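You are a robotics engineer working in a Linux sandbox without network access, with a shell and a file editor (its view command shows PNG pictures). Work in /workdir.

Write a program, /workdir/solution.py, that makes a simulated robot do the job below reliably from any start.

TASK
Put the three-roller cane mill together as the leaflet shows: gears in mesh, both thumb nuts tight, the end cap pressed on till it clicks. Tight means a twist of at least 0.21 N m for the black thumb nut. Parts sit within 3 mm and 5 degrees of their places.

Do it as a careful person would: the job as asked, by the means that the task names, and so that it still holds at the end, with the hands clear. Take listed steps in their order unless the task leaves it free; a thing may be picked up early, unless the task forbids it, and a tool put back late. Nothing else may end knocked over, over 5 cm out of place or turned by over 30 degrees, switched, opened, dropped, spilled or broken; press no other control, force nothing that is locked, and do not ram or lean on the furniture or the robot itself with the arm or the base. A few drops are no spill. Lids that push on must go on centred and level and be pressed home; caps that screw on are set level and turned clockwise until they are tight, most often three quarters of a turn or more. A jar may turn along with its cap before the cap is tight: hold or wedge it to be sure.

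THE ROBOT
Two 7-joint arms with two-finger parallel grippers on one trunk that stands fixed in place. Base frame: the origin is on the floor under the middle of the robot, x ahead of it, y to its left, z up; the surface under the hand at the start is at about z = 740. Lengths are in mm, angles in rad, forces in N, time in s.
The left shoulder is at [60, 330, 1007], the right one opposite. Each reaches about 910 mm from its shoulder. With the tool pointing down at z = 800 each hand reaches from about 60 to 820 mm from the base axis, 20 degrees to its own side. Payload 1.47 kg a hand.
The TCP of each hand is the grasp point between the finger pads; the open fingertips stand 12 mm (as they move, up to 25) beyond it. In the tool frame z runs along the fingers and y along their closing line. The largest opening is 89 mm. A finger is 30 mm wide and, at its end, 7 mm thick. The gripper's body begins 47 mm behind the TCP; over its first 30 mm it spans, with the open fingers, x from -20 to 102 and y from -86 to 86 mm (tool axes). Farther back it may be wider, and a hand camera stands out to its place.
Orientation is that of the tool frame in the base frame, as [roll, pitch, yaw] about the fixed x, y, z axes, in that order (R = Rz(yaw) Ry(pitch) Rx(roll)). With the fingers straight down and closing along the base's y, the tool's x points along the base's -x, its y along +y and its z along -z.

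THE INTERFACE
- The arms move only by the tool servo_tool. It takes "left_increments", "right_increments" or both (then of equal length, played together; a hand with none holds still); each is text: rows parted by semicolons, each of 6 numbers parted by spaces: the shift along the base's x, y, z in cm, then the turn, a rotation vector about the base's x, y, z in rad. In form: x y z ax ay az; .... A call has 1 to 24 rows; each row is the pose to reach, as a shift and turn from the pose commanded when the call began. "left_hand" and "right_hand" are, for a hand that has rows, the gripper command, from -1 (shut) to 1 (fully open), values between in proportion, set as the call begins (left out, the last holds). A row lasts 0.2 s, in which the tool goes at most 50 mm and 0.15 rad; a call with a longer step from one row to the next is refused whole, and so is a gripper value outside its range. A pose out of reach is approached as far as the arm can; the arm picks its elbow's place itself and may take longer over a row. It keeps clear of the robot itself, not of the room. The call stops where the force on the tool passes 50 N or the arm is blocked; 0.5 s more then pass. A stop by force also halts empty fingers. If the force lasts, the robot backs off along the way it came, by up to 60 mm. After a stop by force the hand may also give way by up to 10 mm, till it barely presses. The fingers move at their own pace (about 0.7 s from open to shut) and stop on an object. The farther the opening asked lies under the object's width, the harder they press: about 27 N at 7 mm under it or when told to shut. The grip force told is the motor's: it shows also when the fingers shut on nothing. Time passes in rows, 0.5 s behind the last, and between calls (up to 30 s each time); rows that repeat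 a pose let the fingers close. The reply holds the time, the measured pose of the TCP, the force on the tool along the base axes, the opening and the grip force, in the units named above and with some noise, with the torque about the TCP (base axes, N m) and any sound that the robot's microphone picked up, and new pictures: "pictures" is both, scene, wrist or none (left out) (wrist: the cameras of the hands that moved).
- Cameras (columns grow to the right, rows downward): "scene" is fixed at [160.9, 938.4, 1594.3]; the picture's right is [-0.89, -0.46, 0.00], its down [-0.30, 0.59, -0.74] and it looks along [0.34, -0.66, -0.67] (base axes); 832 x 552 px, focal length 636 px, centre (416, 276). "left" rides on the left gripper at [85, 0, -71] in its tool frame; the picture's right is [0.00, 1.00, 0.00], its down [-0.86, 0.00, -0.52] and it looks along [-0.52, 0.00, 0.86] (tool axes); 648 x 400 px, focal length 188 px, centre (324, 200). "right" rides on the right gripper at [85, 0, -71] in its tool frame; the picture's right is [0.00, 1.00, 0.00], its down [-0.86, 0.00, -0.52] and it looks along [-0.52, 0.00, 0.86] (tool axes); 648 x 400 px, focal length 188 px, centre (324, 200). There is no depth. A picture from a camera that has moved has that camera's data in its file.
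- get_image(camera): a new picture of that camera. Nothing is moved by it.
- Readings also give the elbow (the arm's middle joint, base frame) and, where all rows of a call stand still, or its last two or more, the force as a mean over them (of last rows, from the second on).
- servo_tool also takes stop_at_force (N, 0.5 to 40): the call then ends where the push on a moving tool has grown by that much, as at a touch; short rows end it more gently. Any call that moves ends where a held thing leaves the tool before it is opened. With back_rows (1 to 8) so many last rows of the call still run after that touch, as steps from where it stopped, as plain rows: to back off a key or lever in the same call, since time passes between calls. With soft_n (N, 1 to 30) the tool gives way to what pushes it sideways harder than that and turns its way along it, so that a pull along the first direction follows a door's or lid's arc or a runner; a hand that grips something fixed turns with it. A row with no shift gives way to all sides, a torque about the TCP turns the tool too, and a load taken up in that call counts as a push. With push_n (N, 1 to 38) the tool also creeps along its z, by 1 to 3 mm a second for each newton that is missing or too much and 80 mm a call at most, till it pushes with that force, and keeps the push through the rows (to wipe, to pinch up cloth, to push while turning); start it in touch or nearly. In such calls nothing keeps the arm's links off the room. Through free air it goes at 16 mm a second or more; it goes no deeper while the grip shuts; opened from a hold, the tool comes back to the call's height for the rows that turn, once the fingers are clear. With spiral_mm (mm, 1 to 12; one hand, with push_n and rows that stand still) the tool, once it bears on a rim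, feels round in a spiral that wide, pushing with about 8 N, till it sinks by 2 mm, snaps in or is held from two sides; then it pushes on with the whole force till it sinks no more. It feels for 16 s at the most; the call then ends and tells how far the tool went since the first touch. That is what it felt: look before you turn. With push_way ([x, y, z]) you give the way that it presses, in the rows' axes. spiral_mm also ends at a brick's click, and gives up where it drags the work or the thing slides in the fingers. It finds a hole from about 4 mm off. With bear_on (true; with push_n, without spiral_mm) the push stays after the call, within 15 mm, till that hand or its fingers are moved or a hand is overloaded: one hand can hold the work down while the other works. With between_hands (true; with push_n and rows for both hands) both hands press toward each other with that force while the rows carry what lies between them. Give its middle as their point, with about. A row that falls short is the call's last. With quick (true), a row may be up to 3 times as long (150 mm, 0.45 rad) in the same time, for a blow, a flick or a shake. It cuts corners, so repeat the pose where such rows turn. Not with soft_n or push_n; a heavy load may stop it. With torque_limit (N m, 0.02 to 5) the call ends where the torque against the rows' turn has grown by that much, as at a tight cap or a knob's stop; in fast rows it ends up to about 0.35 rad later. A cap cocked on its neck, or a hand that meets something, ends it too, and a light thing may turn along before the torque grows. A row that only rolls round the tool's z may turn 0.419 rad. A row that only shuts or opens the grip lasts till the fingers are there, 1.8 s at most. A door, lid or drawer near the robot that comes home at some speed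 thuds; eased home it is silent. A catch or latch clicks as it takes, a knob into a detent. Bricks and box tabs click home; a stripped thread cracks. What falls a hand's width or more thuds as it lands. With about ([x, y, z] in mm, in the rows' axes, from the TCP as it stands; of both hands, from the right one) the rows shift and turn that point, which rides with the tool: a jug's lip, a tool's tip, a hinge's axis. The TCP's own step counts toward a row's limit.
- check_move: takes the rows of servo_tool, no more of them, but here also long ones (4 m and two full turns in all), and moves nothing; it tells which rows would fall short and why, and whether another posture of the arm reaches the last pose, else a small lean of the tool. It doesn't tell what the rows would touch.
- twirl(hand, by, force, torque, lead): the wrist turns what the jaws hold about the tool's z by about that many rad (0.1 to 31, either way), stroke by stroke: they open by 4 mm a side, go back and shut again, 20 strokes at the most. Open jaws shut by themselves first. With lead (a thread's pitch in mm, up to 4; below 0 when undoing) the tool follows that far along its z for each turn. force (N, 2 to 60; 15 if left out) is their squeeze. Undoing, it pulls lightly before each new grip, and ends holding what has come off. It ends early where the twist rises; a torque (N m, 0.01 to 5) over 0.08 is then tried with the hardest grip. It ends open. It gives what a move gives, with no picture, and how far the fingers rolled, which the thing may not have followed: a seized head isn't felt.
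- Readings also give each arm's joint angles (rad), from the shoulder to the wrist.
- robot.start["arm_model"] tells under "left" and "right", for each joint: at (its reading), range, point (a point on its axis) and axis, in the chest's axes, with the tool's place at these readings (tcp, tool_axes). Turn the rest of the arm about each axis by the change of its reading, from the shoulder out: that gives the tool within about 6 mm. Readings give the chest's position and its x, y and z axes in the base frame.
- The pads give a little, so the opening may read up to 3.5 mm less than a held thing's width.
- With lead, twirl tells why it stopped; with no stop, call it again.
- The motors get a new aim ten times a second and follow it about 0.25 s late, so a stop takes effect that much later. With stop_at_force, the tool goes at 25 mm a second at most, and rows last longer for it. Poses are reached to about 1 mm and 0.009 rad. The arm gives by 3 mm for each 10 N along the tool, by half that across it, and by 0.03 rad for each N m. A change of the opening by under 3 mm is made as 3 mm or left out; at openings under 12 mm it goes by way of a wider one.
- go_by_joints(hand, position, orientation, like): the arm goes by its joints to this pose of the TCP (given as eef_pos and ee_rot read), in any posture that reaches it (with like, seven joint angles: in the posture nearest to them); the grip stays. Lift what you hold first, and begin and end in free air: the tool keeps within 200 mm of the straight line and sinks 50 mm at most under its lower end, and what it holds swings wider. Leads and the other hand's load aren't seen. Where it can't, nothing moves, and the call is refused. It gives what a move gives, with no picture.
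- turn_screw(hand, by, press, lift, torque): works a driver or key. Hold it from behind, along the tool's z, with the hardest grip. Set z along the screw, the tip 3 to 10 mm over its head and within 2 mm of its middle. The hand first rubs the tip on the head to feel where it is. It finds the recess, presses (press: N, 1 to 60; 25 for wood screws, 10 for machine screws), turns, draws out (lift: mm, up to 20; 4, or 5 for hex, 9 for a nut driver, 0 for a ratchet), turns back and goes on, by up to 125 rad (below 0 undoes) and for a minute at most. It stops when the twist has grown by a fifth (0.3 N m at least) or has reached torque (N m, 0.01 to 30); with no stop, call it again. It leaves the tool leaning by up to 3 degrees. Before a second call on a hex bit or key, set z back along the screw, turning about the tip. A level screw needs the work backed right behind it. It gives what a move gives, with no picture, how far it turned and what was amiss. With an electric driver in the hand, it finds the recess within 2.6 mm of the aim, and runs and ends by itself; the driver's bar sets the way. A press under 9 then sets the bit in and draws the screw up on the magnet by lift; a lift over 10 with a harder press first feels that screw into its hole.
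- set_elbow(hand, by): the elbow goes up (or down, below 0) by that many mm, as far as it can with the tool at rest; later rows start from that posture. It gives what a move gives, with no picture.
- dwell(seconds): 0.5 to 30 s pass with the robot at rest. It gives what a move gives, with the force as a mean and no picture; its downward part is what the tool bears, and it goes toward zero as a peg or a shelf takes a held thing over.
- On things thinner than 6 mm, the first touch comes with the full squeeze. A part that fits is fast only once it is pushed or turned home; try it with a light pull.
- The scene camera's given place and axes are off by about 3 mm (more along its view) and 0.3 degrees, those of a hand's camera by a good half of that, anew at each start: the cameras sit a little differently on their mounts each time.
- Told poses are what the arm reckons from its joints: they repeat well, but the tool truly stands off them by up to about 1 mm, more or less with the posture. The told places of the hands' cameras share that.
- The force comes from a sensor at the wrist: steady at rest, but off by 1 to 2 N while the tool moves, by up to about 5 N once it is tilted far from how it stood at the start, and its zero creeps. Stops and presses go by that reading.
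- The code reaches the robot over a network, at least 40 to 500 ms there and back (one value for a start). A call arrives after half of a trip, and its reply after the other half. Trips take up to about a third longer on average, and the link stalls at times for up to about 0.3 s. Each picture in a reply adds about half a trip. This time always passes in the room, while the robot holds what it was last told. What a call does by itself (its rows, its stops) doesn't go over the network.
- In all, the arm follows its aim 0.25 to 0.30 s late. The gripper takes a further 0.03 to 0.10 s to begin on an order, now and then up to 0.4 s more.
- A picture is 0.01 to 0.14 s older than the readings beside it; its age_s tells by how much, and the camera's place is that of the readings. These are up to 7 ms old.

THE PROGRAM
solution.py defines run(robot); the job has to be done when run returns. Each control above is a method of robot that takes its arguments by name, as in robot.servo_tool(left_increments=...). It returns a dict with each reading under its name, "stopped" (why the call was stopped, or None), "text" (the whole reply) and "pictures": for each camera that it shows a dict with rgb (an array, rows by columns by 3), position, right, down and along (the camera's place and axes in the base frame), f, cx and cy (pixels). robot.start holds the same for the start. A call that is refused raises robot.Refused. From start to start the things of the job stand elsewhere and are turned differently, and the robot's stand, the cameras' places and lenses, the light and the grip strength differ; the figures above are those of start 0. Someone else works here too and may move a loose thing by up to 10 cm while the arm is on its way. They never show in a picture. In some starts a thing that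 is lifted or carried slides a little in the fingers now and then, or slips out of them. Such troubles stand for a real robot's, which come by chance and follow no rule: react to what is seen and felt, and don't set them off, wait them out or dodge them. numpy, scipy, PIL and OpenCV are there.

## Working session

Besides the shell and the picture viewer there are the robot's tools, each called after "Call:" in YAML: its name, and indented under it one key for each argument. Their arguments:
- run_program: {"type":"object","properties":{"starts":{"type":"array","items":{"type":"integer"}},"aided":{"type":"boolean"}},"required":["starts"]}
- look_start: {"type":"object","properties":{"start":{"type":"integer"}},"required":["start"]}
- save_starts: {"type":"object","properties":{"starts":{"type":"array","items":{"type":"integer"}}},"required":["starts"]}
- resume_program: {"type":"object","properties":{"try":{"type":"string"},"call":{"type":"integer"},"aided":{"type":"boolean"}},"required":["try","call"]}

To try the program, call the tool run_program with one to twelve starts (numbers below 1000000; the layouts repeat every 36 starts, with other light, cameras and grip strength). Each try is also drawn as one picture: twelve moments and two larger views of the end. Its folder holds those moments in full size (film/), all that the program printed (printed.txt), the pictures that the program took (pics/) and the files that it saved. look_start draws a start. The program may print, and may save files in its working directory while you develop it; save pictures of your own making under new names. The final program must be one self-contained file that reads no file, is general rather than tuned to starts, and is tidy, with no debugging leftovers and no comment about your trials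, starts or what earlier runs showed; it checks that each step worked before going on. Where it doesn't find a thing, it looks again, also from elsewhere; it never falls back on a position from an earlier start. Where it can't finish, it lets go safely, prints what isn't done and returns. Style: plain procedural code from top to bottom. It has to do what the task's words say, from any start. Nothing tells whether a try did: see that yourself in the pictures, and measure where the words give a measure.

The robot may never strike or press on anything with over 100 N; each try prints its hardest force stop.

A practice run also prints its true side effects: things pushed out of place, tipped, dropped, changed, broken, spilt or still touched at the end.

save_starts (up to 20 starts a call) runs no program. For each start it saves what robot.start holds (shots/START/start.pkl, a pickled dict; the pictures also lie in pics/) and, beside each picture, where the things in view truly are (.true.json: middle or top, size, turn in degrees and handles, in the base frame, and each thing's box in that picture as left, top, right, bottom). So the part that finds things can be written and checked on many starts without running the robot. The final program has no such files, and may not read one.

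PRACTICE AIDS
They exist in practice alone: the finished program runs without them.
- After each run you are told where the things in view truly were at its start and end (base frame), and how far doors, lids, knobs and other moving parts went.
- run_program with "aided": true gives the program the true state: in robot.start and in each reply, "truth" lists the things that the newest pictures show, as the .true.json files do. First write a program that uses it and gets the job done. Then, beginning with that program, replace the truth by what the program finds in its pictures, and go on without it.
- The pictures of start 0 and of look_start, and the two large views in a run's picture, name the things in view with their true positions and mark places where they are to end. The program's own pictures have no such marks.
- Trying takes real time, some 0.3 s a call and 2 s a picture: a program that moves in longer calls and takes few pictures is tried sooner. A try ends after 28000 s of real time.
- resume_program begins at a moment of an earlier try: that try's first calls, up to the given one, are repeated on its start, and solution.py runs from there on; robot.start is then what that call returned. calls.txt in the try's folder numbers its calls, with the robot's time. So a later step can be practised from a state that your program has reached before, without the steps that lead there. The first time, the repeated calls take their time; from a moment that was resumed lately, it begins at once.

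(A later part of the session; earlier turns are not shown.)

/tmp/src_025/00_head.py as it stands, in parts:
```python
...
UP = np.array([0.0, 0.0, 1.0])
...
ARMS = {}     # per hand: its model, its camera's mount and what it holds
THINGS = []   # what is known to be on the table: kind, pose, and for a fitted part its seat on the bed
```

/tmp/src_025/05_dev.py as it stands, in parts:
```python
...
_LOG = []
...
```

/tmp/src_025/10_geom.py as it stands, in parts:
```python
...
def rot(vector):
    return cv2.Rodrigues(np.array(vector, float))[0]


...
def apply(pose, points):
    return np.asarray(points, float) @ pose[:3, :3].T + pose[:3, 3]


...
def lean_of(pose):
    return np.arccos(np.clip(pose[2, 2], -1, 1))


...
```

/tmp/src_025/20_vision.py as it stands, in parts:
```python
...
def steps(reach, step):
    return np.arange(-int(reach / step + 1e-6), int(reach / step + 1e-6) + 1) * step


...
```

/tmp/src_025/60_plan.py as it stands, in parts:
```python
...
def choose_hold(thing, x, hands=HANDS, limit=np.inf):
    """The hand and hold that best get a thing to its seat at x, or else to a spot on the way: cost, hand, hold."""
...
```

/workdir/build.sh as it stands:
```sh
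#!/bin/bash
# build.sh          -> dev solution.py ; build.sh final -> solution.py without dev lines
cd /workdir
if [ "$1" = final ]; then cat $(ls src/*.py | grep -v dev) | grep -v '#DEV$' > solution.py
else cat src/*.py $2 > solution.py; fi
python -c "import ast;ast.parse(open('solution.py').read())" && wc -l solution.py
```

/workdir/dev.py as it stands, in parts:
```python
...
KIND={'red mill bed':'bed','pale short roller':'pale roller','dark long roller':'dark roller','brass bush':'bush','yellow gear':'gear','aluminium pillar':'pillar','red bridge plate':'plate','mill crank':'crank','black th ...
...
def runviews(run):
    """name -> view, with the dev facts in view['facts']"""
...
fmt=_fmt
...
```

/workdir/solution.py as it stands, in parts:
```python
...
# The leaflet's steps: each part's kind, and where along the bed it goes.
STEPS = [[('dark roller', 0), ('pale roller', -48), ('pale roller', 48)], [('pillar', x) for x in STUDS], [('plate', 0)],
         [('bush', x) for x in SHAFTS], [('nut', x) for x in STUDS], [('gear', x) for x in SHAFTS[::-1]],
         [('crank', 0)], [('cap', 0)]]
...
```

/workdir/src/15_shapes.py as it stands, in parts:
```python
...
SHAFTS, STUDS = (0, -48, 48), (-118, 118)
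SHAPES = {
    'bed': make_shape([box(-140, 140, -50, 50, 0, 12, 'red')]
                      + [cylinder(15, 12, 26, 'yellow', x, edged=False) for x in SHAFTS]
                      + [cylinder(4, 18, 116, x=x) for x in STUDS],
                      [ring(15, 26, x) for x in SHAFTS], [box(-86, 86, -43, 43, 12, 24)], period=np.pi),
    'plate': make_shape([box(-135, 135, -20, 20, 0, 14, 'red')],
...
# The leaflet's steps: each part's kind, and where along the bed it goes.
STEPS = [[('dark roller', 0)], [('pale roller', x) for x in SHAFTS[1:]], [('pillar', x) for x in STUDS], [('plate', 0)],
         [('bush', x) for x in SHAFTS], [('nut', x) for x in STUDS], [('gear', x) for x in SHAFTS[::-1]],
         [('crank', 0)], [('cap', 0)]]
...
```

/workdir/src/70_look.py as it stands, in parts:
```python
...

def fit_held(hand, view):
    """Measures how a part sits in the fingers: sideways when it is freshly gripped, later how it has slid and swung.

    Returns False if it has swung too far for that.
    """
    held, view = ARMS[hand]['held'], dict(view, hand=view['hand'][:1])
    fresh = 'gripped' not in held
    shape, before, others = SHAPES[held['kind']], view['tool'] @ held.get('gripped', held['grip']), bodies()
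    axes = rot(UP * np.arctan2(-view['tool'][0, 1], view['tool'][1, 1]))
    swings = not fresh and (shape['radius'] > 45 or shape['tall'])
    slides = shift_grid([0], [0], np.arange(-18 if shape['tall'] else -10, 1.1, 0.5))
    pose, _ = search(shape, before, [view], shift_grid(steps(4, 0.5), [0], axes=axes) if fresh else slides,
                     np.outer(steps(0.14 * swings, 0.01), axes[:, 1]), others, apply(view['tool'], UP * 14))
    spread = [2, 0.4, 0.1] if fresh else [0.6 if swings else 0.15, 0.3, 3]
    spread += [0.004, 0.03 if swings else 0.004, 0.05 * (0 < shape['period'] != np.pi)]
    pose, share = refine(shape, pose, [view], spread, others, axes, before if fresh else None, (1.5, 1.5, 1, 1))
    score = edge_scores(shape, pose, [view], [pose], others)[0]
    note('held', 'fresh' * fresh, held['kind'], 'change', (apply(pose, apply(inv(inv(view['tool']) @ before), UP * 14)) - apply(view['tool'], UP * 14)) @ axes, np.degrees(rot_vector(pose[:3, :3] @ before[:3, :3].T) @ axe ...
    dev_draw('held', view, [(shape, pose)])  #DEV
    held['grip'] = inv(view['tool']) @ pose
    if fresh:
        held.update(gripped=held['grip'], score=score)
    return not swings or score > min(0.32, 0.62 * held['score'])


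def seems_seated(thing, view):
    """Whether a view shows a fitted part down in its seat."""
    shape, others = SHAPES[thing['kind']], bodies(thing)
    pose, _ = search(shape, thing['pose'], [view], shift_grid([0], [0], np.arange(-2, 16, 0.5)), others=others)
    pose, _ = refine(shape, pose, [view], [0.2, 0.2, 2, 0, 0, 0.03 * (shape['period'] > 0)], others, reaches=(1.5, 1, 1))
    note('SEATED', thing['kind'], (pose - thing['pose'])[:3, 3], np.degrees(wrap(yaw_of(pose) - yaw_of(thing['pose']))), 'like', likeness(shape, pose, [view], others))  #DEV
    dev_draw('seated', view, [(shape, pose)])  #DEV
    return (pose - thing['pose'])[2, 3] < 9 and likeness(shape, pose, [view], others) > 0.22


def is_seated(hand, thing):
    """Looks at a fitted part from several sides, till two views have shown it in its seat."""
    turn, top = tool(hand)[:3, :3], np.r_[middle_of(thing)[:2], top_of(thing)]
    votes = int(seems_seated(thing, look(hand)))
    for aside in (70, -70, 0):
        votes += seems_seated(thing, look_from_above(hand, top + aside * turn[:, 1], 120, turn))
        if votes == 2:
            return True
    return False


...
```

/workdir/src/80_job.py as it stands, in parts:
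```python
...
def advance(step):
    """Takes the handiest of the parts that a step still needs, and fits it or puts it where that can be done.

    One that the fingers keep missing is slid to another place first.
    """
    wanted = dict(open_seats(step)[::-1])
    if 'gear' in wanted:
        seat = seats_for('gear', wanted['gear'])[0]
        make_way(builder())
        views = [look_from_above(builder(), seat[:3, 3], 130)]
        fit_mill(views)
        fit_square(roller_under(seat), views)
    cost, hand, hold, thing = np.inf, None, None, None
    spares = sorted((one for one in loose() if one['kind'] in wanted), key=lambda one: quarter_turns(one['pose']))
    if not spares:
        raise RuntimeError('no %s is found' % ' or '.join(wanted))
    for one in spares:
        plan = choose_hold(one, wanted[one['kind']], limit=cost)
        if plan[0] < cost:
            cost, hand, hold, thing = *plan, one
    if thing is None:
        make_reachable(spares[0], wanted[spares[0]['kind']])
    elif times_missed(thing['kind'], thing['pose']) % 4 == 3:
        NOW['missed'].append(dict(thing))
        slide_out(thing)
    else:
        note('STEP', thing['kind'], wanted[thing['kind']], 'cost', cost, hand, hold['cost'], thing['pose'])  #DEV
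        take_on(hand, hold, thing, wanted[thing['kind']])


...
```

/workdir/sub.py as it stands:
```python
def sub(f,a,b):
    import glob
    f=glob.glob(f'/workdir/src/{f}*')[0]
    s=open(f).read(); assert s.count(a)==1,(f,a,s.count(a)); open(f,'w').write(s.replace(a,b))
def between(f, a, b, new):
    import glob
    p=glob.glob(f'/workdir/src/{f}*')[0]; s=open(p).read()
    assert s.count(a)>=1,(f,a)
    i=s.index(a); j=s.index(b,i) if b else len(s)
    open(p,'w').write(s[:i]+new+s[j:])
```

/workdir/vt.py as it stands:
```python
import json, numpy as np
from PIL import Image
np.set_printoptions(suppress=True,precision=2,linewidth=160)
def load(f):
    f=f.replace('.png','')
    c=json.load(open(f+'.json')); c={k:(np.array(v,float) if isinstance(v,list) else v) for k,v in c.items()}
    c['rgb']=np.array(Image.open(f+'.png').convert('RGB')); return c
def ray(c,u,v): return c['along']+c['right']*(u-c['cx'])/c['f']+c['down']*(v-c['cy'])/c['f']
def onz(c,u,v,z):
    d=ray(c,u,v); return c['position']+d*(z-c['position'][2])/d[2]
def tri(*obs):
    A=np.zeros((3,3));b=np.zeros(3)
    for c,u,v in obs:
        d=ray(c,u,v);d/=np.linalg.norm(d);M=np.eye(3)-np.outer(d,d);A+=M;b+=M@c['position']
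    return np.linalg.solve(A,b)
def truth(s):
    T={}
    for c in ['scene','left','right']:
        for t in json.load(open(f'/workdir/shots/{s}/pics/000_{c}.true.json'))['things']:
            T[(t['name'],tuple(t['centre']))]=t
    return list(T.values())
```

```bash
cd /workdir && nproc && cat > t.py <<'E'
from dev import *
import dev,copy
from multiprocessing import Pool
src=open('/tmp/src_025/70_look.py').read(); old=src[src.index('def fit_held'):src.index('def is_seated')].replace('def fit_held','def fit_old')
exec(old,dev.__dict__)
dev.dev_draw=lambda *a,**k:None
def one(run):
    V=runviews(run); out=[]; fresh=.5
    for k in sorted(V):
        v=V[k]; f=v['facts']; h=f['held']
        if not h or not (SHAPES[h['kind']]['tall'] or h['kind']=='plate'): continue
        THINGS[:]=f['things']; hand=f['hand']
        if 'gripped' not in h:
            ARMS[hand]['held']=copy.deepcopy(h); fit_held(hand,v); fresh=ARMS[hand]['held']['score']; continue
        ARMS[hand]['held']=a=copy.deepcopy(h); dev.fit_old(hand,v); la=dev._LOG[-1]
        ARMS[hand]['held']=b=dict(copy.deepcopy(h),score=fresh); ok=fit_held(hand,v); lb=dev._LOG[-1]
        d=norm((a['grip']-b['grip'])[:3,3])
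        if d>1 or not ok:
            sh=SHAPES[h['kind']]; U=[u for u in f['truth'] or [] if KIND.get(u['name'])==h['kind']]
            ca,cb=(apply(v['tool']@g['grip'],sh['middle']) for g in (a,b))
            u=min(U,key=lambda u:norm(u['centre']-ca)) if U else None
            out.append('%s %d ok=%s d=%.1f\n   old %s err %s\n   new %s err %s tilt %s'%(run,k,ok,d,la[15:],u and (ca-u['centre']).round(1),lb[15:],u and (cb-u['centre']).round(1),u and u['tilt']))
    return out
runs=[r[5:] for r in sorted(glob.glob('runs/02[25]_*'))]+['021_start14','021_start26']
for o in Pool(4).map(one,runs): print('\n'.join(o)) if o else 0
E
./py t.py
```

```text
2
025_start48 64 ok=True d=14.4
   old  dark roller change [0.34, 0.02, -0.07] [-0.06, 0.83, 0.0] share 0.52 edges 0.37 err [-0.8 -0.1  0.1]
   new  dark roller change [0.03, -0.07, -8.98] [0.02, -7.07, -0.0] share 0.50 edges 0.36 err [-0.7  2.8 -7.7] tilt 1
025_start53 59 ok=False d=6.3
   old  pale roller change [-0.02, 0.13, -3.79] [-0.04, -4.67, 0.0] share 0.05 edges 0.07 err [ -4.7 -12.4  12.3]
   new  pale roller change [-0.13, -0.09, -2.3] [0.02, -8.55, -0.0] share 0.06 edges 0.13 err [ -3.8 -10.7  14.1] tilt 6
025_start53 61 ok=False d=5.5
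   old  pale roller change [1.43, -0.64, -8.15] [-0.18, -3.26, 0.01] share 0.25 edges 0.28 err [ -3.7 -10.7   8.5]
   new  pale roller change [1.18, -0.5, -6.68] [-0.03, -6.78, 0.0] share 0.35 edges 0.28 err [-3.2 -9.1 10.1] tilt 1
025_start53 71 ok=True d=16.4
   old  pale roller change [0.33, -0.52, -0.86] [-0.06, -5.41, 0.0] share 0.30 edges 0.30 err [-3.1 -8.7  6.8]
   new  pale roller change [0.8, -0.13, -16.92] [-0.04, -7.76, 0.0] share 0.32 edges 0.32 err [-2.8 -7.  -9.2] tilt 1
025_start53 79 ok=False d=6.9
   old  pale roller change [-0.01, 0.0, -5.77] [-0.01, -4.6, 0.0] share 0.07 edges 0.11 err [  0.5 -11.4  -1.1]
   new  pale roller change [-0.3, -0.13, -6.66] [-0.06, -9.22, 0.0] share 0.13 edges 0.18 err [ 0.6 -9.3 -1.7] tilt 1
025_start53 124 ok=False d=3.5
   old  pillar change [-0.32, 0.11, -1.36] [-0.07, -5.62, 0.0] share 0.25 edges 0.20 err [-13.6 -36.4   0.6]
   new  pillar change [-0.27, 0.11, -1.13] [0.01, -8.75, -0.0] share 0.29 edges 0.28 err [-13.1 -35.1   1. ] tilt 50
025_start53 126 ok=False d=2.7
   old  pillar change [-0.59, 0.11, -0.68] [0.01, -5.5, -0.0] share 0.26 edges 0.18 err [-14.2 -36.1   4.5]
   new  pillar change [-0.29, 0.05, -1.01] [0.04, -7.72, -0.0] share 0.29 edges 0.22 err [-13.7 -35.    4.2] tilt 45
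025_start55 97 ok=True d=2.0
   old  pillar change [-0.37, 0.04, -9.98] [0.07, 0.71, 0.0] share 0.58 edges 0.46 err [ 1.  -0.2  3.6]
   new  pillar change [-0.41, -0.05, -11.85] [0.14, -0.05, 0.0] share 0.80 edges 0.59 err [0.9 0.1 1.8] tilt 0
025_start55 99 ok=True d=1.7
   old  pillar change [-0.04, 0.04, -10.23] [0.1, 0.83, 0.0] share 0.59 edges 0.46 err [ 0.5 -1.   4.5]
   new  pillar change [-0.25, 0.02, -11.78] [0.11, -0.02, 0.0] share 0.83 edges 0.60 err [ 0.4 -0.9  3. ] tilt 1
021_start14 100 ok=False d=4.3
   old  pale roller change [1.22, -0.02, -4.7] [0.01, -4.49, -0.0] share 0.23 edges 0.26 err [ 5.7  1.1 -0.5]
   new  pale roller change [1.3, 0.05, -5.22] [-0.03, -7.24, 0.0] share 0.26 edges 0.30 err [ 4.2  1.  -0.8] tilt 21
021_start14 165 ok=True d=4.8
   old  pale roller change [0.77, 0.08, -7.78] [0.01, -5.4, -0.0] share 0.43 edges 0.44 err [2.1 1.3 0.5]
   new  pale roller change [-0.22, 0.04, -7.44] [0.3, -9.04, -0.02] share 0.52 edges 0.50 err [1.2 1.5 1.1] tilt 11
021_start26 458 ok=False d=0.0
   old  crank change [-0.21, 0.07, 0.22] [-0.03, 2.92, -0.41] share 0.18 edges 0.14 err [-6.  -0.3  2.1]
   new  crank change [-0.21, 0.07, 0.22] [-0.03, 2.92, -0.41] share 0.18 edges 0.14 err [-6.  -0.3  2.1] tilt 9
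```

```bash
cd /workdir && sed -i 's/steps(0.14 \* swings, 0.01)/steps(0.08 * swings, 0.01)/' src/70_look.py && cat > t.py <<'E'
from dev import *
import dev,copy
from multiprocessing import Pool
dev.dev_draw=lambda *a,**k:None
def one(run):
    V=runviews(run); out=[]; fresh=.5
    for k in sorted(V):
        v=V[k]; f=v['facts']; h=f['held']
        if not h or not ('roller' in h['kind']): continue
        THINGS[:]=f['things']; hand=f['hand']
        if 'gripped' not in h:
            ARMS[hand]['held']=b=copy.deepcopy(h); fit_held(hand,v); fresh=ARMS[hand]['held']['score']; ok='fresh'
        else:
            ARMS[hand]['held']=b=dict(copy.deepcopy(h),score=fresh); ok=fit_held(hand,v)
        lb=dev._LOG[-1]
        sh=SHAPES[h['kind']]; U=[u for u in f['truth'] or [] if KIND.get(u['name'])==h['kind']]
        p=v['tool']@b['grip']; c=apply(p,sh['middle'])
        if not U or lean_of(p)>.5: continue
        u=min(U,key=lambda u:norm(u['centre']-c)); axes=rot(UP*np.arctan2(-v['tool'][0,1],v['tool'][1,1])); e=(c-u['centre'])@axes
        out.append((run,k,ok,round(np.degrees(lean_of(p)),1),u['tilt'],e.round(1),round(np.degrees(np.pi-lean_of(v['tool']))),lb[15:]))
    return out
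runs=[r[5:] for r in sorted(glob.glob('runs/02[25]_*'))]
A=sum(Pool(2).map(one,runs),[]); pickle.dump(A,open('/tmp/A.pkl','wb'))
print(len(A), np.percentile([a[5] for a in A if a[2]!='fresh'],[5,25,50,75,95],axis=0))
for a in A:
    if a[3]>2.5 or a[4]>2 or norm(a[5][:2])>2 or abs(a[5][2])>4.5: print(*a)
E
./py t.py
```

```text
190 [[-2.4  -1.1  -1.79]
 [-1.3  -0.5  -0.5 ]
 [-0.4  -0.1   0.7 ]
 [ 0.23  0.3   2.2 ]
 [ 1.16  0.7   3.96]]
022_start14 79 True 5.5 4 [-5.6 -0.3  0.6] 46  pale roller change [0.88, 0.05, 1.73] [-0.13, -5.65, 0.0] share 0.50 edges 0.41
022_start14 98 True 0.5 1 [-1.8 -0.3  5. ] 12  pale roller change [-1.57, 0.25, 4.7] [-0.13, 1.35, -0.0] share 0.69 edges 0.62
022_start20 44 True 0.8 2 [-2.2  0.4  4.5] 2  pale roller change [-1.73, 0.0, 3.05] [0.04, 0.3, 0.0] share 0.66 edges 0.60
022_start29 24 True 0.4 0 [-2.1 -0.5  3.4] 0  pale roller change [-2.12, 0.17, 3.84] [0.17, 0.44, 0.0] share 0.69 edges 0.61
022_start29 44 True 0.9 2 [-1.9 -0.9  2.8] 2  pale roller change [-1.41, 0.02, 2.55] [0.11, 0.43, 0.0] share 0.62 edges 0.61
022_start29 60 True 2.8 1 [ 0.5  0.2 -0.6] 14  dark roller change [-0.42, -0.31, -0.46] [0.04, -2.75, -0.0] share 0.62 edges 0.49
022_start34 25 True 0.3 1 [-2.5  0.8  2.7] 1  pale roller change [-1.54, 0.33, 2.53] [0.02, 0.66, 0.0] share 0.67 edges 0.60
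025_start36 45 True 0.4 1 [-2.  -1.1  4.9] 2  pale roller change [-2.1, 0.07, 3.53] [0.13, 0.61, 0.0] share 0.67 edges 0.66
025_start51 20 fresh 0.6 0 [ 0.2 -2.1 -0.5] 0 fresh pale roller change [0.96, 0.08, 0.06] [-0.13, 0.6, 0.0] share 0.57 edges 0.61
025_start51 26 True 0.5 1 [-0.9 -2.   2.3] 2  pale roller change [-0.91, 0.01, 2.24] [0.07, 1.38, 0.0] share 0.50 edges 0.52
025_start51 38 fresh 0.5 0 [ 2.  -1.  -1.2] 0 fresh dark roller change [0.96, 0.08, 0.05] [0.15, 0.48, -0.0] share 0.58 edges 0.60
025_start52 57 fresh 0.3 0 [ 1.5 -1.5 -0.8] 0 fresh pale roller change [0.68, -0.09, 0.01] [-0.28, 0.15, -0.0] share 0.44 edges 0.45
025_start53 59 False 4.6 6 [-13.2  -0.7  12.3] 0  pale roller change [-0.02, 0.13, -3.79] [-0.04, -4.67, 0.0] share 0.05 edges 0.07
025_start53 61 False 0.4 1 [-11.1  -0.8  -3.2] 4  pale roller change [1.1, -0.51, -19.87] [-0.1, -4.11, 0.0] share 0.19 edges 0.24
025_start53 71 False 1.1 1 [-9.2 -0.7 -5.3] 3  pale roller change [1.01, -0.63, -12.9] [-0.06, -4.21, 0.0] share 0.31 edges 0.27
025_start53 79 False 4.4 1 [-11.3  -0.3  -8.2] 0  pale roller change [-0.07, 0.18, -12.85] [-0.05, -4.87, 0.0] share 0.08 edges 0.10
025_start54 44 True 2.0 1 [ 2.2  0.5 -0.5] 1  dark roller change [0.46, 0.31, -0.13] [0.26, -1.69, -0.01] share 0.64 edges 0.50
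025_start57 63 True 0.9 1 [-2.5  0.6  0.3] 1  pale roller change [-0.35, 0.17, 0.36] [-0.18, 1.35, -0.0] share 0.59 edges 0.61
025_start65 60 True 3.6 0 [ 2.6  0.3 -3.4] 14  dark roller change [0.21, 0.05, -2.45] [0.08, -3.91, -0.0] share 0.54 edges 0.45
025_start65 65 True 3.0 3 [0.  0.4 0.9] 14  dark roller change [0.26, 0.16, 2.26] [0.22, 2.62, 0.0] share 0.84 edges 0.67
025_start65 94 True 3.2 2 [-0.1  0.7 -1. ] 2  dark roller change [0.42, -0.07, 0.38] [-0.02, 4.58, -0.0] share 0.48 edges 0.48
```

```bash
cd /workdir && cat > t.py <<'E'
from dev import *
import dev,copy
from multiprocessing import Pool
dev.dev_draw=lambda *a,**k:None
src=open('src/70_look.py').read(); s=src[src.index('def fit_held'):src.index('def seems_seated')]
exec(s.replace('def fit_held','def fit0').replace('steps(0.08 * swings, 0.01)','steps(0.02 * swings, 0.01)'),dev.__dict__)
def one(run):
    V=runviews(run); out=[]; fresh=.5
    for k in sorted(V):
        v=V[k]; f=v['facts']; h=f['held']
        if not h or not (SHAPES[h['kind']]['tall']) or 'gripped' not in h: continue
        THINGS[:]=f['things']; hand=f['hand']; sh=SHAPES[h['kind']]; U=[u for u in f['truth'] or [] if KIND.get(u['name'])==h['kind']]
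        r=[]
        for fn in (dev.fit0,fit_held):
            ARMS[hand]['held']=b=dict(copy.deepcopy(h),score=fresh); ok=fn(hand,v); lb=dev._LOG[-1]
            p=v['tool']@b['grip']; c=apply(p,sh['middle'] if h['kind']!='crank' else [58,0,31])
            u=min(U,key=lambda u:norm(u['centre']-c)) if U else dict(centre=c*np.nan,tilt=-1); axes=rot(UP*np.arctan2(-v['tool'][0,1],v['tool'][1,1])); e=(c-u['centre'])@axes
            r.append((float(lb.split()[-1]),float(lb.split('] [')[1].split(',')[1]),e.round(1),round(np.degrees(lean_of(p)),1)))
        if abs(r[0][1]-r[1][1])>.8: out.append('%s %d %s tilt %s\n    small %s\n    full  %s'%(run,k,h['kind'],u['tilt'],fmt(r[0]),fmt(r[1])))
    return out
runs=[r[5:] for r in sorted(glob.glob('runs/02[125]_*'))]
for o in Pool(2).map(one,runs): print('\n'.join(o).replace('array','')) if o else 0
E
./py t.py
```

```text
021_start1 60 pale roller tilt 0
    small (0.51, 1.51, ([ 0.3,  0.2, -1.4]), (1.3))
    full  (0.52, -0.59, ([ 1.3, -0.1, -1.5]), (0.8))
021_start10 132 pale roller tilt 0
    small (0.41, 0.89, ([-3.5, -0.5, -1.7]), (0.8))
    full  (0.4, -3.82, ([-4.9, -0.4, -0.8]), (3.9))
021_start11 79 pale roller tilt 2
    small (0.47, 0.88, ([0.3, 0. , 0.4]), (0.8))
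    full  (0.41, -0.94, ([ 0.2, -0. , -0.1]), (1.1))
021_start14 78 pale roller tilt 1
    small (0.33, 0.91, ([-5.2,  0.4, -0.7]), (1.1))
    full  (0.44, -5.27, ([-6.4,  0.4,  0.8]), (5.2))
021_start14 100 pale roller tilt 21
    small (0.21, -0.2, ([-7.8, -1.1,  0.2]), (0.4))
    full  (0.26, -4.49, ([-5.7, -1.1, -0.5]), (4.1))
021_start14 165 pale roller tilt 11
    small (0.37, -0.57, ([-3.4, -1.9,  0.2]), (0.5))
    full  (0.44, -5.4, ([-1.7, -1.8,  0.5]), (5.2))
021_start14 573 crank tilt 0
    small (0.53, 0.53, ([-0. , -0.9,  1.1]), (0.9))
    full  (0.53, 2.06, ([ 0.6, -0.9, -0.5]), (2.4))
021_start29 44 pale roller tilt 1
    small (0.56, 2.08, ([0.2, 0.3, 1.1]), (0.4))
    full  (0.57, 1.25, ([-1.6,  0.3,  4.3]), (0.4))
022_start1 448 crank tilt 1
    small (0.49, -1.18, ([0.5, 0.2, 0.9]), (1.2))
    full  (0.5, -2.34, ([0.1, 0.2, 2.1]), (2.4))
022_start14 79 pale roller tilt 4
    small (0.41, -0.92, ([-3.8, -0.1, -0.2]), (0.8))
    full  (0.41, -5.65, ([-5.6, -0.3,  0.6]), (5.5))
022_start20 99 dark roller tilt 2
    small (0.55, 1.58, ([1. , 0.3, 0.3]), (1.4))
    full  (0.54, 2.54, ([1.1, 0.5, 0. ]), (2.3))
022_start29 60 dark roller tilt 1
    small (0.52, 0.44, ([ 0.1,  0.1, -0.9]), (0.5))
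    full  (0.49, -2.75, ([ 0.5,  0.2, -0.6]), (2.8))
022_start29 62 dark roller tilt 0
    small (0.53, -1.2, ([ 0.3, -0.6, -0.5]), (1.2))
    full  (0.46, -4.31, ([ 1.4, -0. , -2.3]), (2.0))
022_start5 64 dark roller tilt 0
    small (0.43, 0.82, ([ 1.1,  0.7, -1. ]), (0.5))
    full  (0.52, 2.79, ([ 0.7,  0.7, -0.8]), (2.5))
022_start5 66 dark roller tilt 1
    small (0.28, 0.25, ([ 0.6,  0.3, -0.7]), (2.5))
    full  (0.36, 3.12, ([ 0. ,  0.3, -0.8]), (0.5))
025_start52 63 pale roller tilt 1
    small (0.41, -0.34, ([ 1.1, -1.9,  0.7]), (1.6))
    full  (0.56, 3.46, ([-1.2, -0.9,  2. ]), (2.2))
025_start52 452 crank tilt 1
    small (0.57, 2.39, ([-0.9,  0.9,  1.8]), (0.5))
    full  (0.6, 4.75, ([ 0.1,  1.3, -0.9]), (2.8))
025_start53 59 pale roller tilt 6
    small (0.07, -1.65, ([-15. ,  -0.9,  12.6]), (1.6))
    full  (0.07, -4.67, ([-13.2,  -0.7,  12.3]), (4.6))
025_start53 61 pale roller tilt 1
    small (0.13, -0.25, ([-13.7,  -0.3,  10.9]), (4.2))
    full  (0.24, -4.11, ([-11.1,  -0.8,  -3.2]), (0.4))
025_start53 71 pale roller tilt 1
    small (0.16, -1.18, ([-11.8,   0.1, -11.1]), (1.9))
    full  (0.27, -4.21, ([-9.2, -0.7, -5.3]), (1.1))
025_start53 79 pale roller tilt 1
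    small (0.06, -0.46, ([-13.1,  -0.4, -10.6]), (0.1))
    full  (0.1, -4.87, ([-11.3,  -0.3,  -8.2]), (4.4))
025_start53 124 pillar tilt 50
    small (0.15, 1.46, ([-41. ,  -2.1,  -4.7]), (1.6))
    full  (0.2, -5.62, ([-38.8,  -1.9,   0.6]), (5.5))
025_start53 126 pillar tilt 45
    small (0.16, -1.8, ([-39.9,  -1.2,   4.5]), (3.6))
    full  (0.18, -5.5, ([-38.8,  -1.3,   4.5]), (0.1))
025_start54 44 dark roller tilt 1
    small (0.5, 1.67, ([ 1. ,  0.2, -0.1]), (1.4))
    full  (0.5, -1.69, ([ 2.2,  0.5, -0.5]), (2.0))
025_start65 60 dark roller tilt 0
    small (0.45, 0.44, ([ 1.,  0., -1.]), (0.7))
    full  (0.45, -3.91, ([ 2.6,  0.3, -3.4]), (3.6))
```

```bash
cd /workdir && sed -i 's/steps(0.08 \* swings, 0.01)/steps(0.02 * swings, 0.01)/' src/70_look.py && cat > t.py <<'E'
from dev import *
import dev,copy
from multiprocessing import Pool
dev.dev_draw=lambda *a,**k:None
def one(run):
    V=runviews(run); out=[]; fresh=.5
    for k in sorted(V):
        v=V[k]; f=v['facts']; h=f['held']
        if not h or not (SHAPES[h['kind']]['tall'] or h['kind']=='plate'): continue
        THINGS[:]=f['things']; hand=f['hand']; sh=SHAPES[h['kind']]; U=[u for u in f['truth'] or [] if KIND.get(u['name'])==h['kind']]
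        if 'gripped' not in h:
            ARMS[hand]['held']=b=copy.deepcopy(h); fit_held(hand,v); fresh=b['score']; continue
        ARMS[hand]['held']=b=dict(copy.deepcopy(h),score=fresh); ok=fit_held(hand,v); lb=dev._LOG[-1]
        p=v['tool']@b['grip']; c=apply(p,sh['middle'] if h['kind']!='crank' else [58,0,31])
        u=min(U,key=lambda u:norm(u['centre']-c)) if U else dict(centre=c*np.nan,tilt=-1); axes=rot(UP*np.arctan2(-v['tool'][0,1],v['tool'][1,1])); e=(c-u['centre'])@axes
        out.append((run,k,h['kind'],ok,round(fresh,2),float(lb.split()[-1]),e.round(1),u['tilt'],round(np.degrees(lean_of(p)),1)))
    return out
runs=[r[5:] for r in sorted(glob.glob('runs/02[125]_*'))]
A=sum(Pool(2).map(one,runs),[])
for a in A:
    if not a[3] or a[5]<.37 or ((abs(a[6][0])>3 or abs(a[6][2])>5) and a[8]<20): print(*a)
print(len(A))
E
./py t.py; ./build.sh; ./py smoke.py
```

```text
021_start10 132 pale roller True 0.31 0.41 [-3.5 -0.5 -1.7] 0 0.8
021_start14 78 pale roller True 0.28 0.33 [-5.2  0.4 -0.7] 1 1.1
021_start14 100 pale roller False 0.49 0.21 [-7.8 -1.1  0.2] 21 0.4
021_start14 165 pale roller True 0.48 0.37 [-3.4 -1.9  0.2] 11 0.5
021_start26 458 crank False 0.25 0.14 [ 6.  -0.1  2.2] 9 5.7
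022_start14 79 pale roller True 0.26 0.41 [-3.8 -0.1 -0.2] 4 0.8
022_start5 66 dark roller True 0.43 0.28 [ 0.6  0.3 -0.7] 1 2.5
025_start53 59 pale roller False 0.5 0.07 [-15.   -0.9  12.6] 6 1.6
025_start53 61 pale roller False 0.5 0.13 [-13.7  -0.3  10.9] 1 4.2
025_start53 71 pale roller False 0.5 0.16 [-11.8   0.1 -11.1] 1 1.9
025_start53 79 pale roller False 0.5 0.06 [-13.1  -0.4 -10.6] 1 0.1
025_start53 124 pillar False 0.53 0.15 [-41.   -2.1  -4.7] 50 1.6
025_start53 126 pillar False 0.53 0.16 [-39.9  -1.2   4.5] 45 3.6
434
1946 solution.py
Trying again: the dark roller is not where it was
Trying again: the mill does not look as it should
Not done: a dark roller is not fitted; a pale roller is not fitted; a pale roller is not fitted; a pillar is not fitted; a pillar is not fitted; a plate is not fitted; a bush is not fitted; a bush is not fitted; a bush is not fitted; a nut is not fitted; a nut is not fitted; a gear is not fitted; a gear is not fitted; a gear is not fitted; a crank is not fitted; a cap is not fitted.
```

```bash
cd /workdir && (./py tplan.py $(seq 0 17) > /tmp/p1.txt 2>&1 & ./py tplan.py $(seq 18 35) > /tmp/p2.txt 2>&1; wait); cat /tmp/p1.txt /tmp/p2.txt | cut -c1-260
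```

```text
0 <607.0 176.0 7 -87 l far 616 unseen [] (gear r 9) (gear r 9) 13s
1 <617.0 52.0 74 -7 l far 735 unseen [] crank l 11 13s
2 <599.0 206.0 7 -92 l far 587 unseen [] SLIDE dark roller None 0s NO-dark roller0 (bush l 10) (gear l 10) (gear r 11) crank l 7 (cap r 9) 12s
3 <532.0 103.0 7 -89 l far 586 unseen []  9s
4 <593.0 194.0 7 -89 l far 592 unseen [] (pale roller l 15) (gear r 12) (cap r 9) 11s
5 <577.0 124.0 7 -80 l far 627 unseen ['block'] (bush l 11) (gear r 9) (gear r 12) 13s
6 <540.0 250.0 7 -90 l far 519 unseen ['block'] (pale roller l 14) (gear r 9) crank l 5 14s
7 <531.0 297.0 7 -96 l far 491 unseen ['leaflet'] (crank r 10) 10s
8 <537.0 124.0 7 -86 l far 583 unseen [] (nut l 10) (cap r 11) 11s
9 <583.0 158.0 7 -94 l far 591 unseen [] (dark roller l 15) (nut r 12) (gear r 9) (cap l 10) 12s
10 <640.0 256.0 7 -107 l far 616 unseen ['block'] (dark roller l 31) (dark roller l 15) (pale roller l 44) (pale roller l 14) (bush l 10) (gear r 9) (gear r 9) crank l 5 17s
11 <507.0 126.0 7 -90 l far 551 unseen [] (pale roller l 15) SLIDE plate [-31.82, 31.82, 0.0] 4s (nut r 11) 19s
12 <618.0 141.0 7 -89 l far 639 unseen [] (nut l 12) (gear r 10) (crank r 14) (cap r 9) 14s
13 <527.0 230.0 7 -92 l far 512 unseen ['block'] crank l 5 11s
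14 <698.0 256.0 7 -175 l far 758 unseen ['block'] (pale roller l 14) (nut l 10) (gear r 9) crank l 10 16s
15 <476.0 287.0 7 -90 l far 446 unseen [] crank l 7 11s
16 <549.0 172.0 7 -82 l far 575 unseen [] (gear r 9) (gear r 9) 14s
17 <568.0 264.0 7 -84 l far 552 unseen [] (bush l 10) (gear l 10) (gear r 9) crank l 6 14s
18 <535.0 151.0 7 -89 l far 562 unseen ['block']  9s
19 <540.0 250.0 7 -90 l far 519 unseen ['rack'] (gear r 12) (gear r 9) (cap r 11) 16s
20 <547.0 204.0 7 -86 l far 552 unseen [] CLEAR bush for dark roller (dark roller l 14) (gear r 9) 12s
21 <549.0 242.0 7 -90 l far 531 unseen ['leaflet'] (cap r 9) 11s
22 <583.0 207.0 7 -91 l far 574 unseen [] (nut r 11) (gear r 9) (crank r 11) 15s
23 <543.0 277.0 7 -90 l far 512 unseen ['rack'] (gear r 11) (gear r 9) 14s
24 <603.0 78.0 74 -85 l far 665 unseen ['block'] (gear r 9) 12s
25 <532.0 228.0 7 -91 l far 519 unseen [] (crank r 11) 12s
26 <609.0 273.0 7 -78 l far 599 unseen [] (dark roller l 14) SLIDE plate [-27.72, 11.48, 0.0] 3s (gear r 12) (crank r 11) (cap l 11) 17s
27 <583.0 143.0 7 -92 l far 602 unseen [] (gear r 9) (gear r 9) (cap r 9) 14s
28 <410.0 179.0 7 -90 l far 441 unseen ['block'] plate l 10 12s
29 <631.0 216.0 7 -89 l far 618 unseen [] SLIDE plate [-21.21, 21.21, 0.0] 4s (bush l 10) (bush l 12) (nut l 10) (nut r 9) (gear r 9) (gear r 9) (gear r 10) 30s
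30 <530.0 131.0 7 -15 l far 627 unseen [] (nut r 9) 12s
31 <590.0 250.0 7 -90 l far 566 unseen ['block'] (pale roller l 14) (bush l 10) (nut r 9) (gear l 10) (gear r 9) crank l 6 (cap l 16) 19s
32 <529.0 265.0 7 -96 l far 492 unseen ['block'] (gear r 9) (cap r 11) 13s
33 <581.0 293.0 7 -92 l far 540 unseen [] (gear r 9) crank l 5 11s
34 <609.0 279.0 7 -47 l far 644 unseen ['rack'] (gear r 9) (gear r 12) 13s
35 <589.0 206.0 7 -92 l far 578 unseen [] (gear r 11) (gear r 10) 12s
```

```bash
cd /workdir && cat > t.py <<'E'
from sub import *
sub('15', """STEPS = [[('dark roller', 0)], [('pale roller', x) for x in SHAFTS[1:]], [('pillar', x) for x in STUDS], [('plate', 0)],
""", """STEPS = [[('dark roller', 0), ('pale roller', -48), ('pale roller', 48)], [('pillar', x) for x in STUDS], [('plate', 0)],
""")
sub('80', """        plan = choose_hold(one, wanted[one['kind']], limit=cost)
        if plan[0] < cost:
            cost, hand, hold, thing = *plan, one
""", """        later = 6 * (one['kind'] == 'pale roller')  # the dark roller goes in more easily before its neighbours
        plan = choose_hold(one, wanted[one['kind']], limit=cost - later)
        if plan[2]:
            cost, hand, hold, thing = plan[0] + later, plan[1], plan[2], one
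""")
E
./py t.py; ./build.sh; ./py smoke.py | cut -c1-100
```

```text
1947 solution.py
Trying again: the dark roller is not where it was
Trying again: the mill does not look as it should
Not done: a dark roller is not fitted; a pale roller is not fitted; a pale roller is not fitted; a p
```

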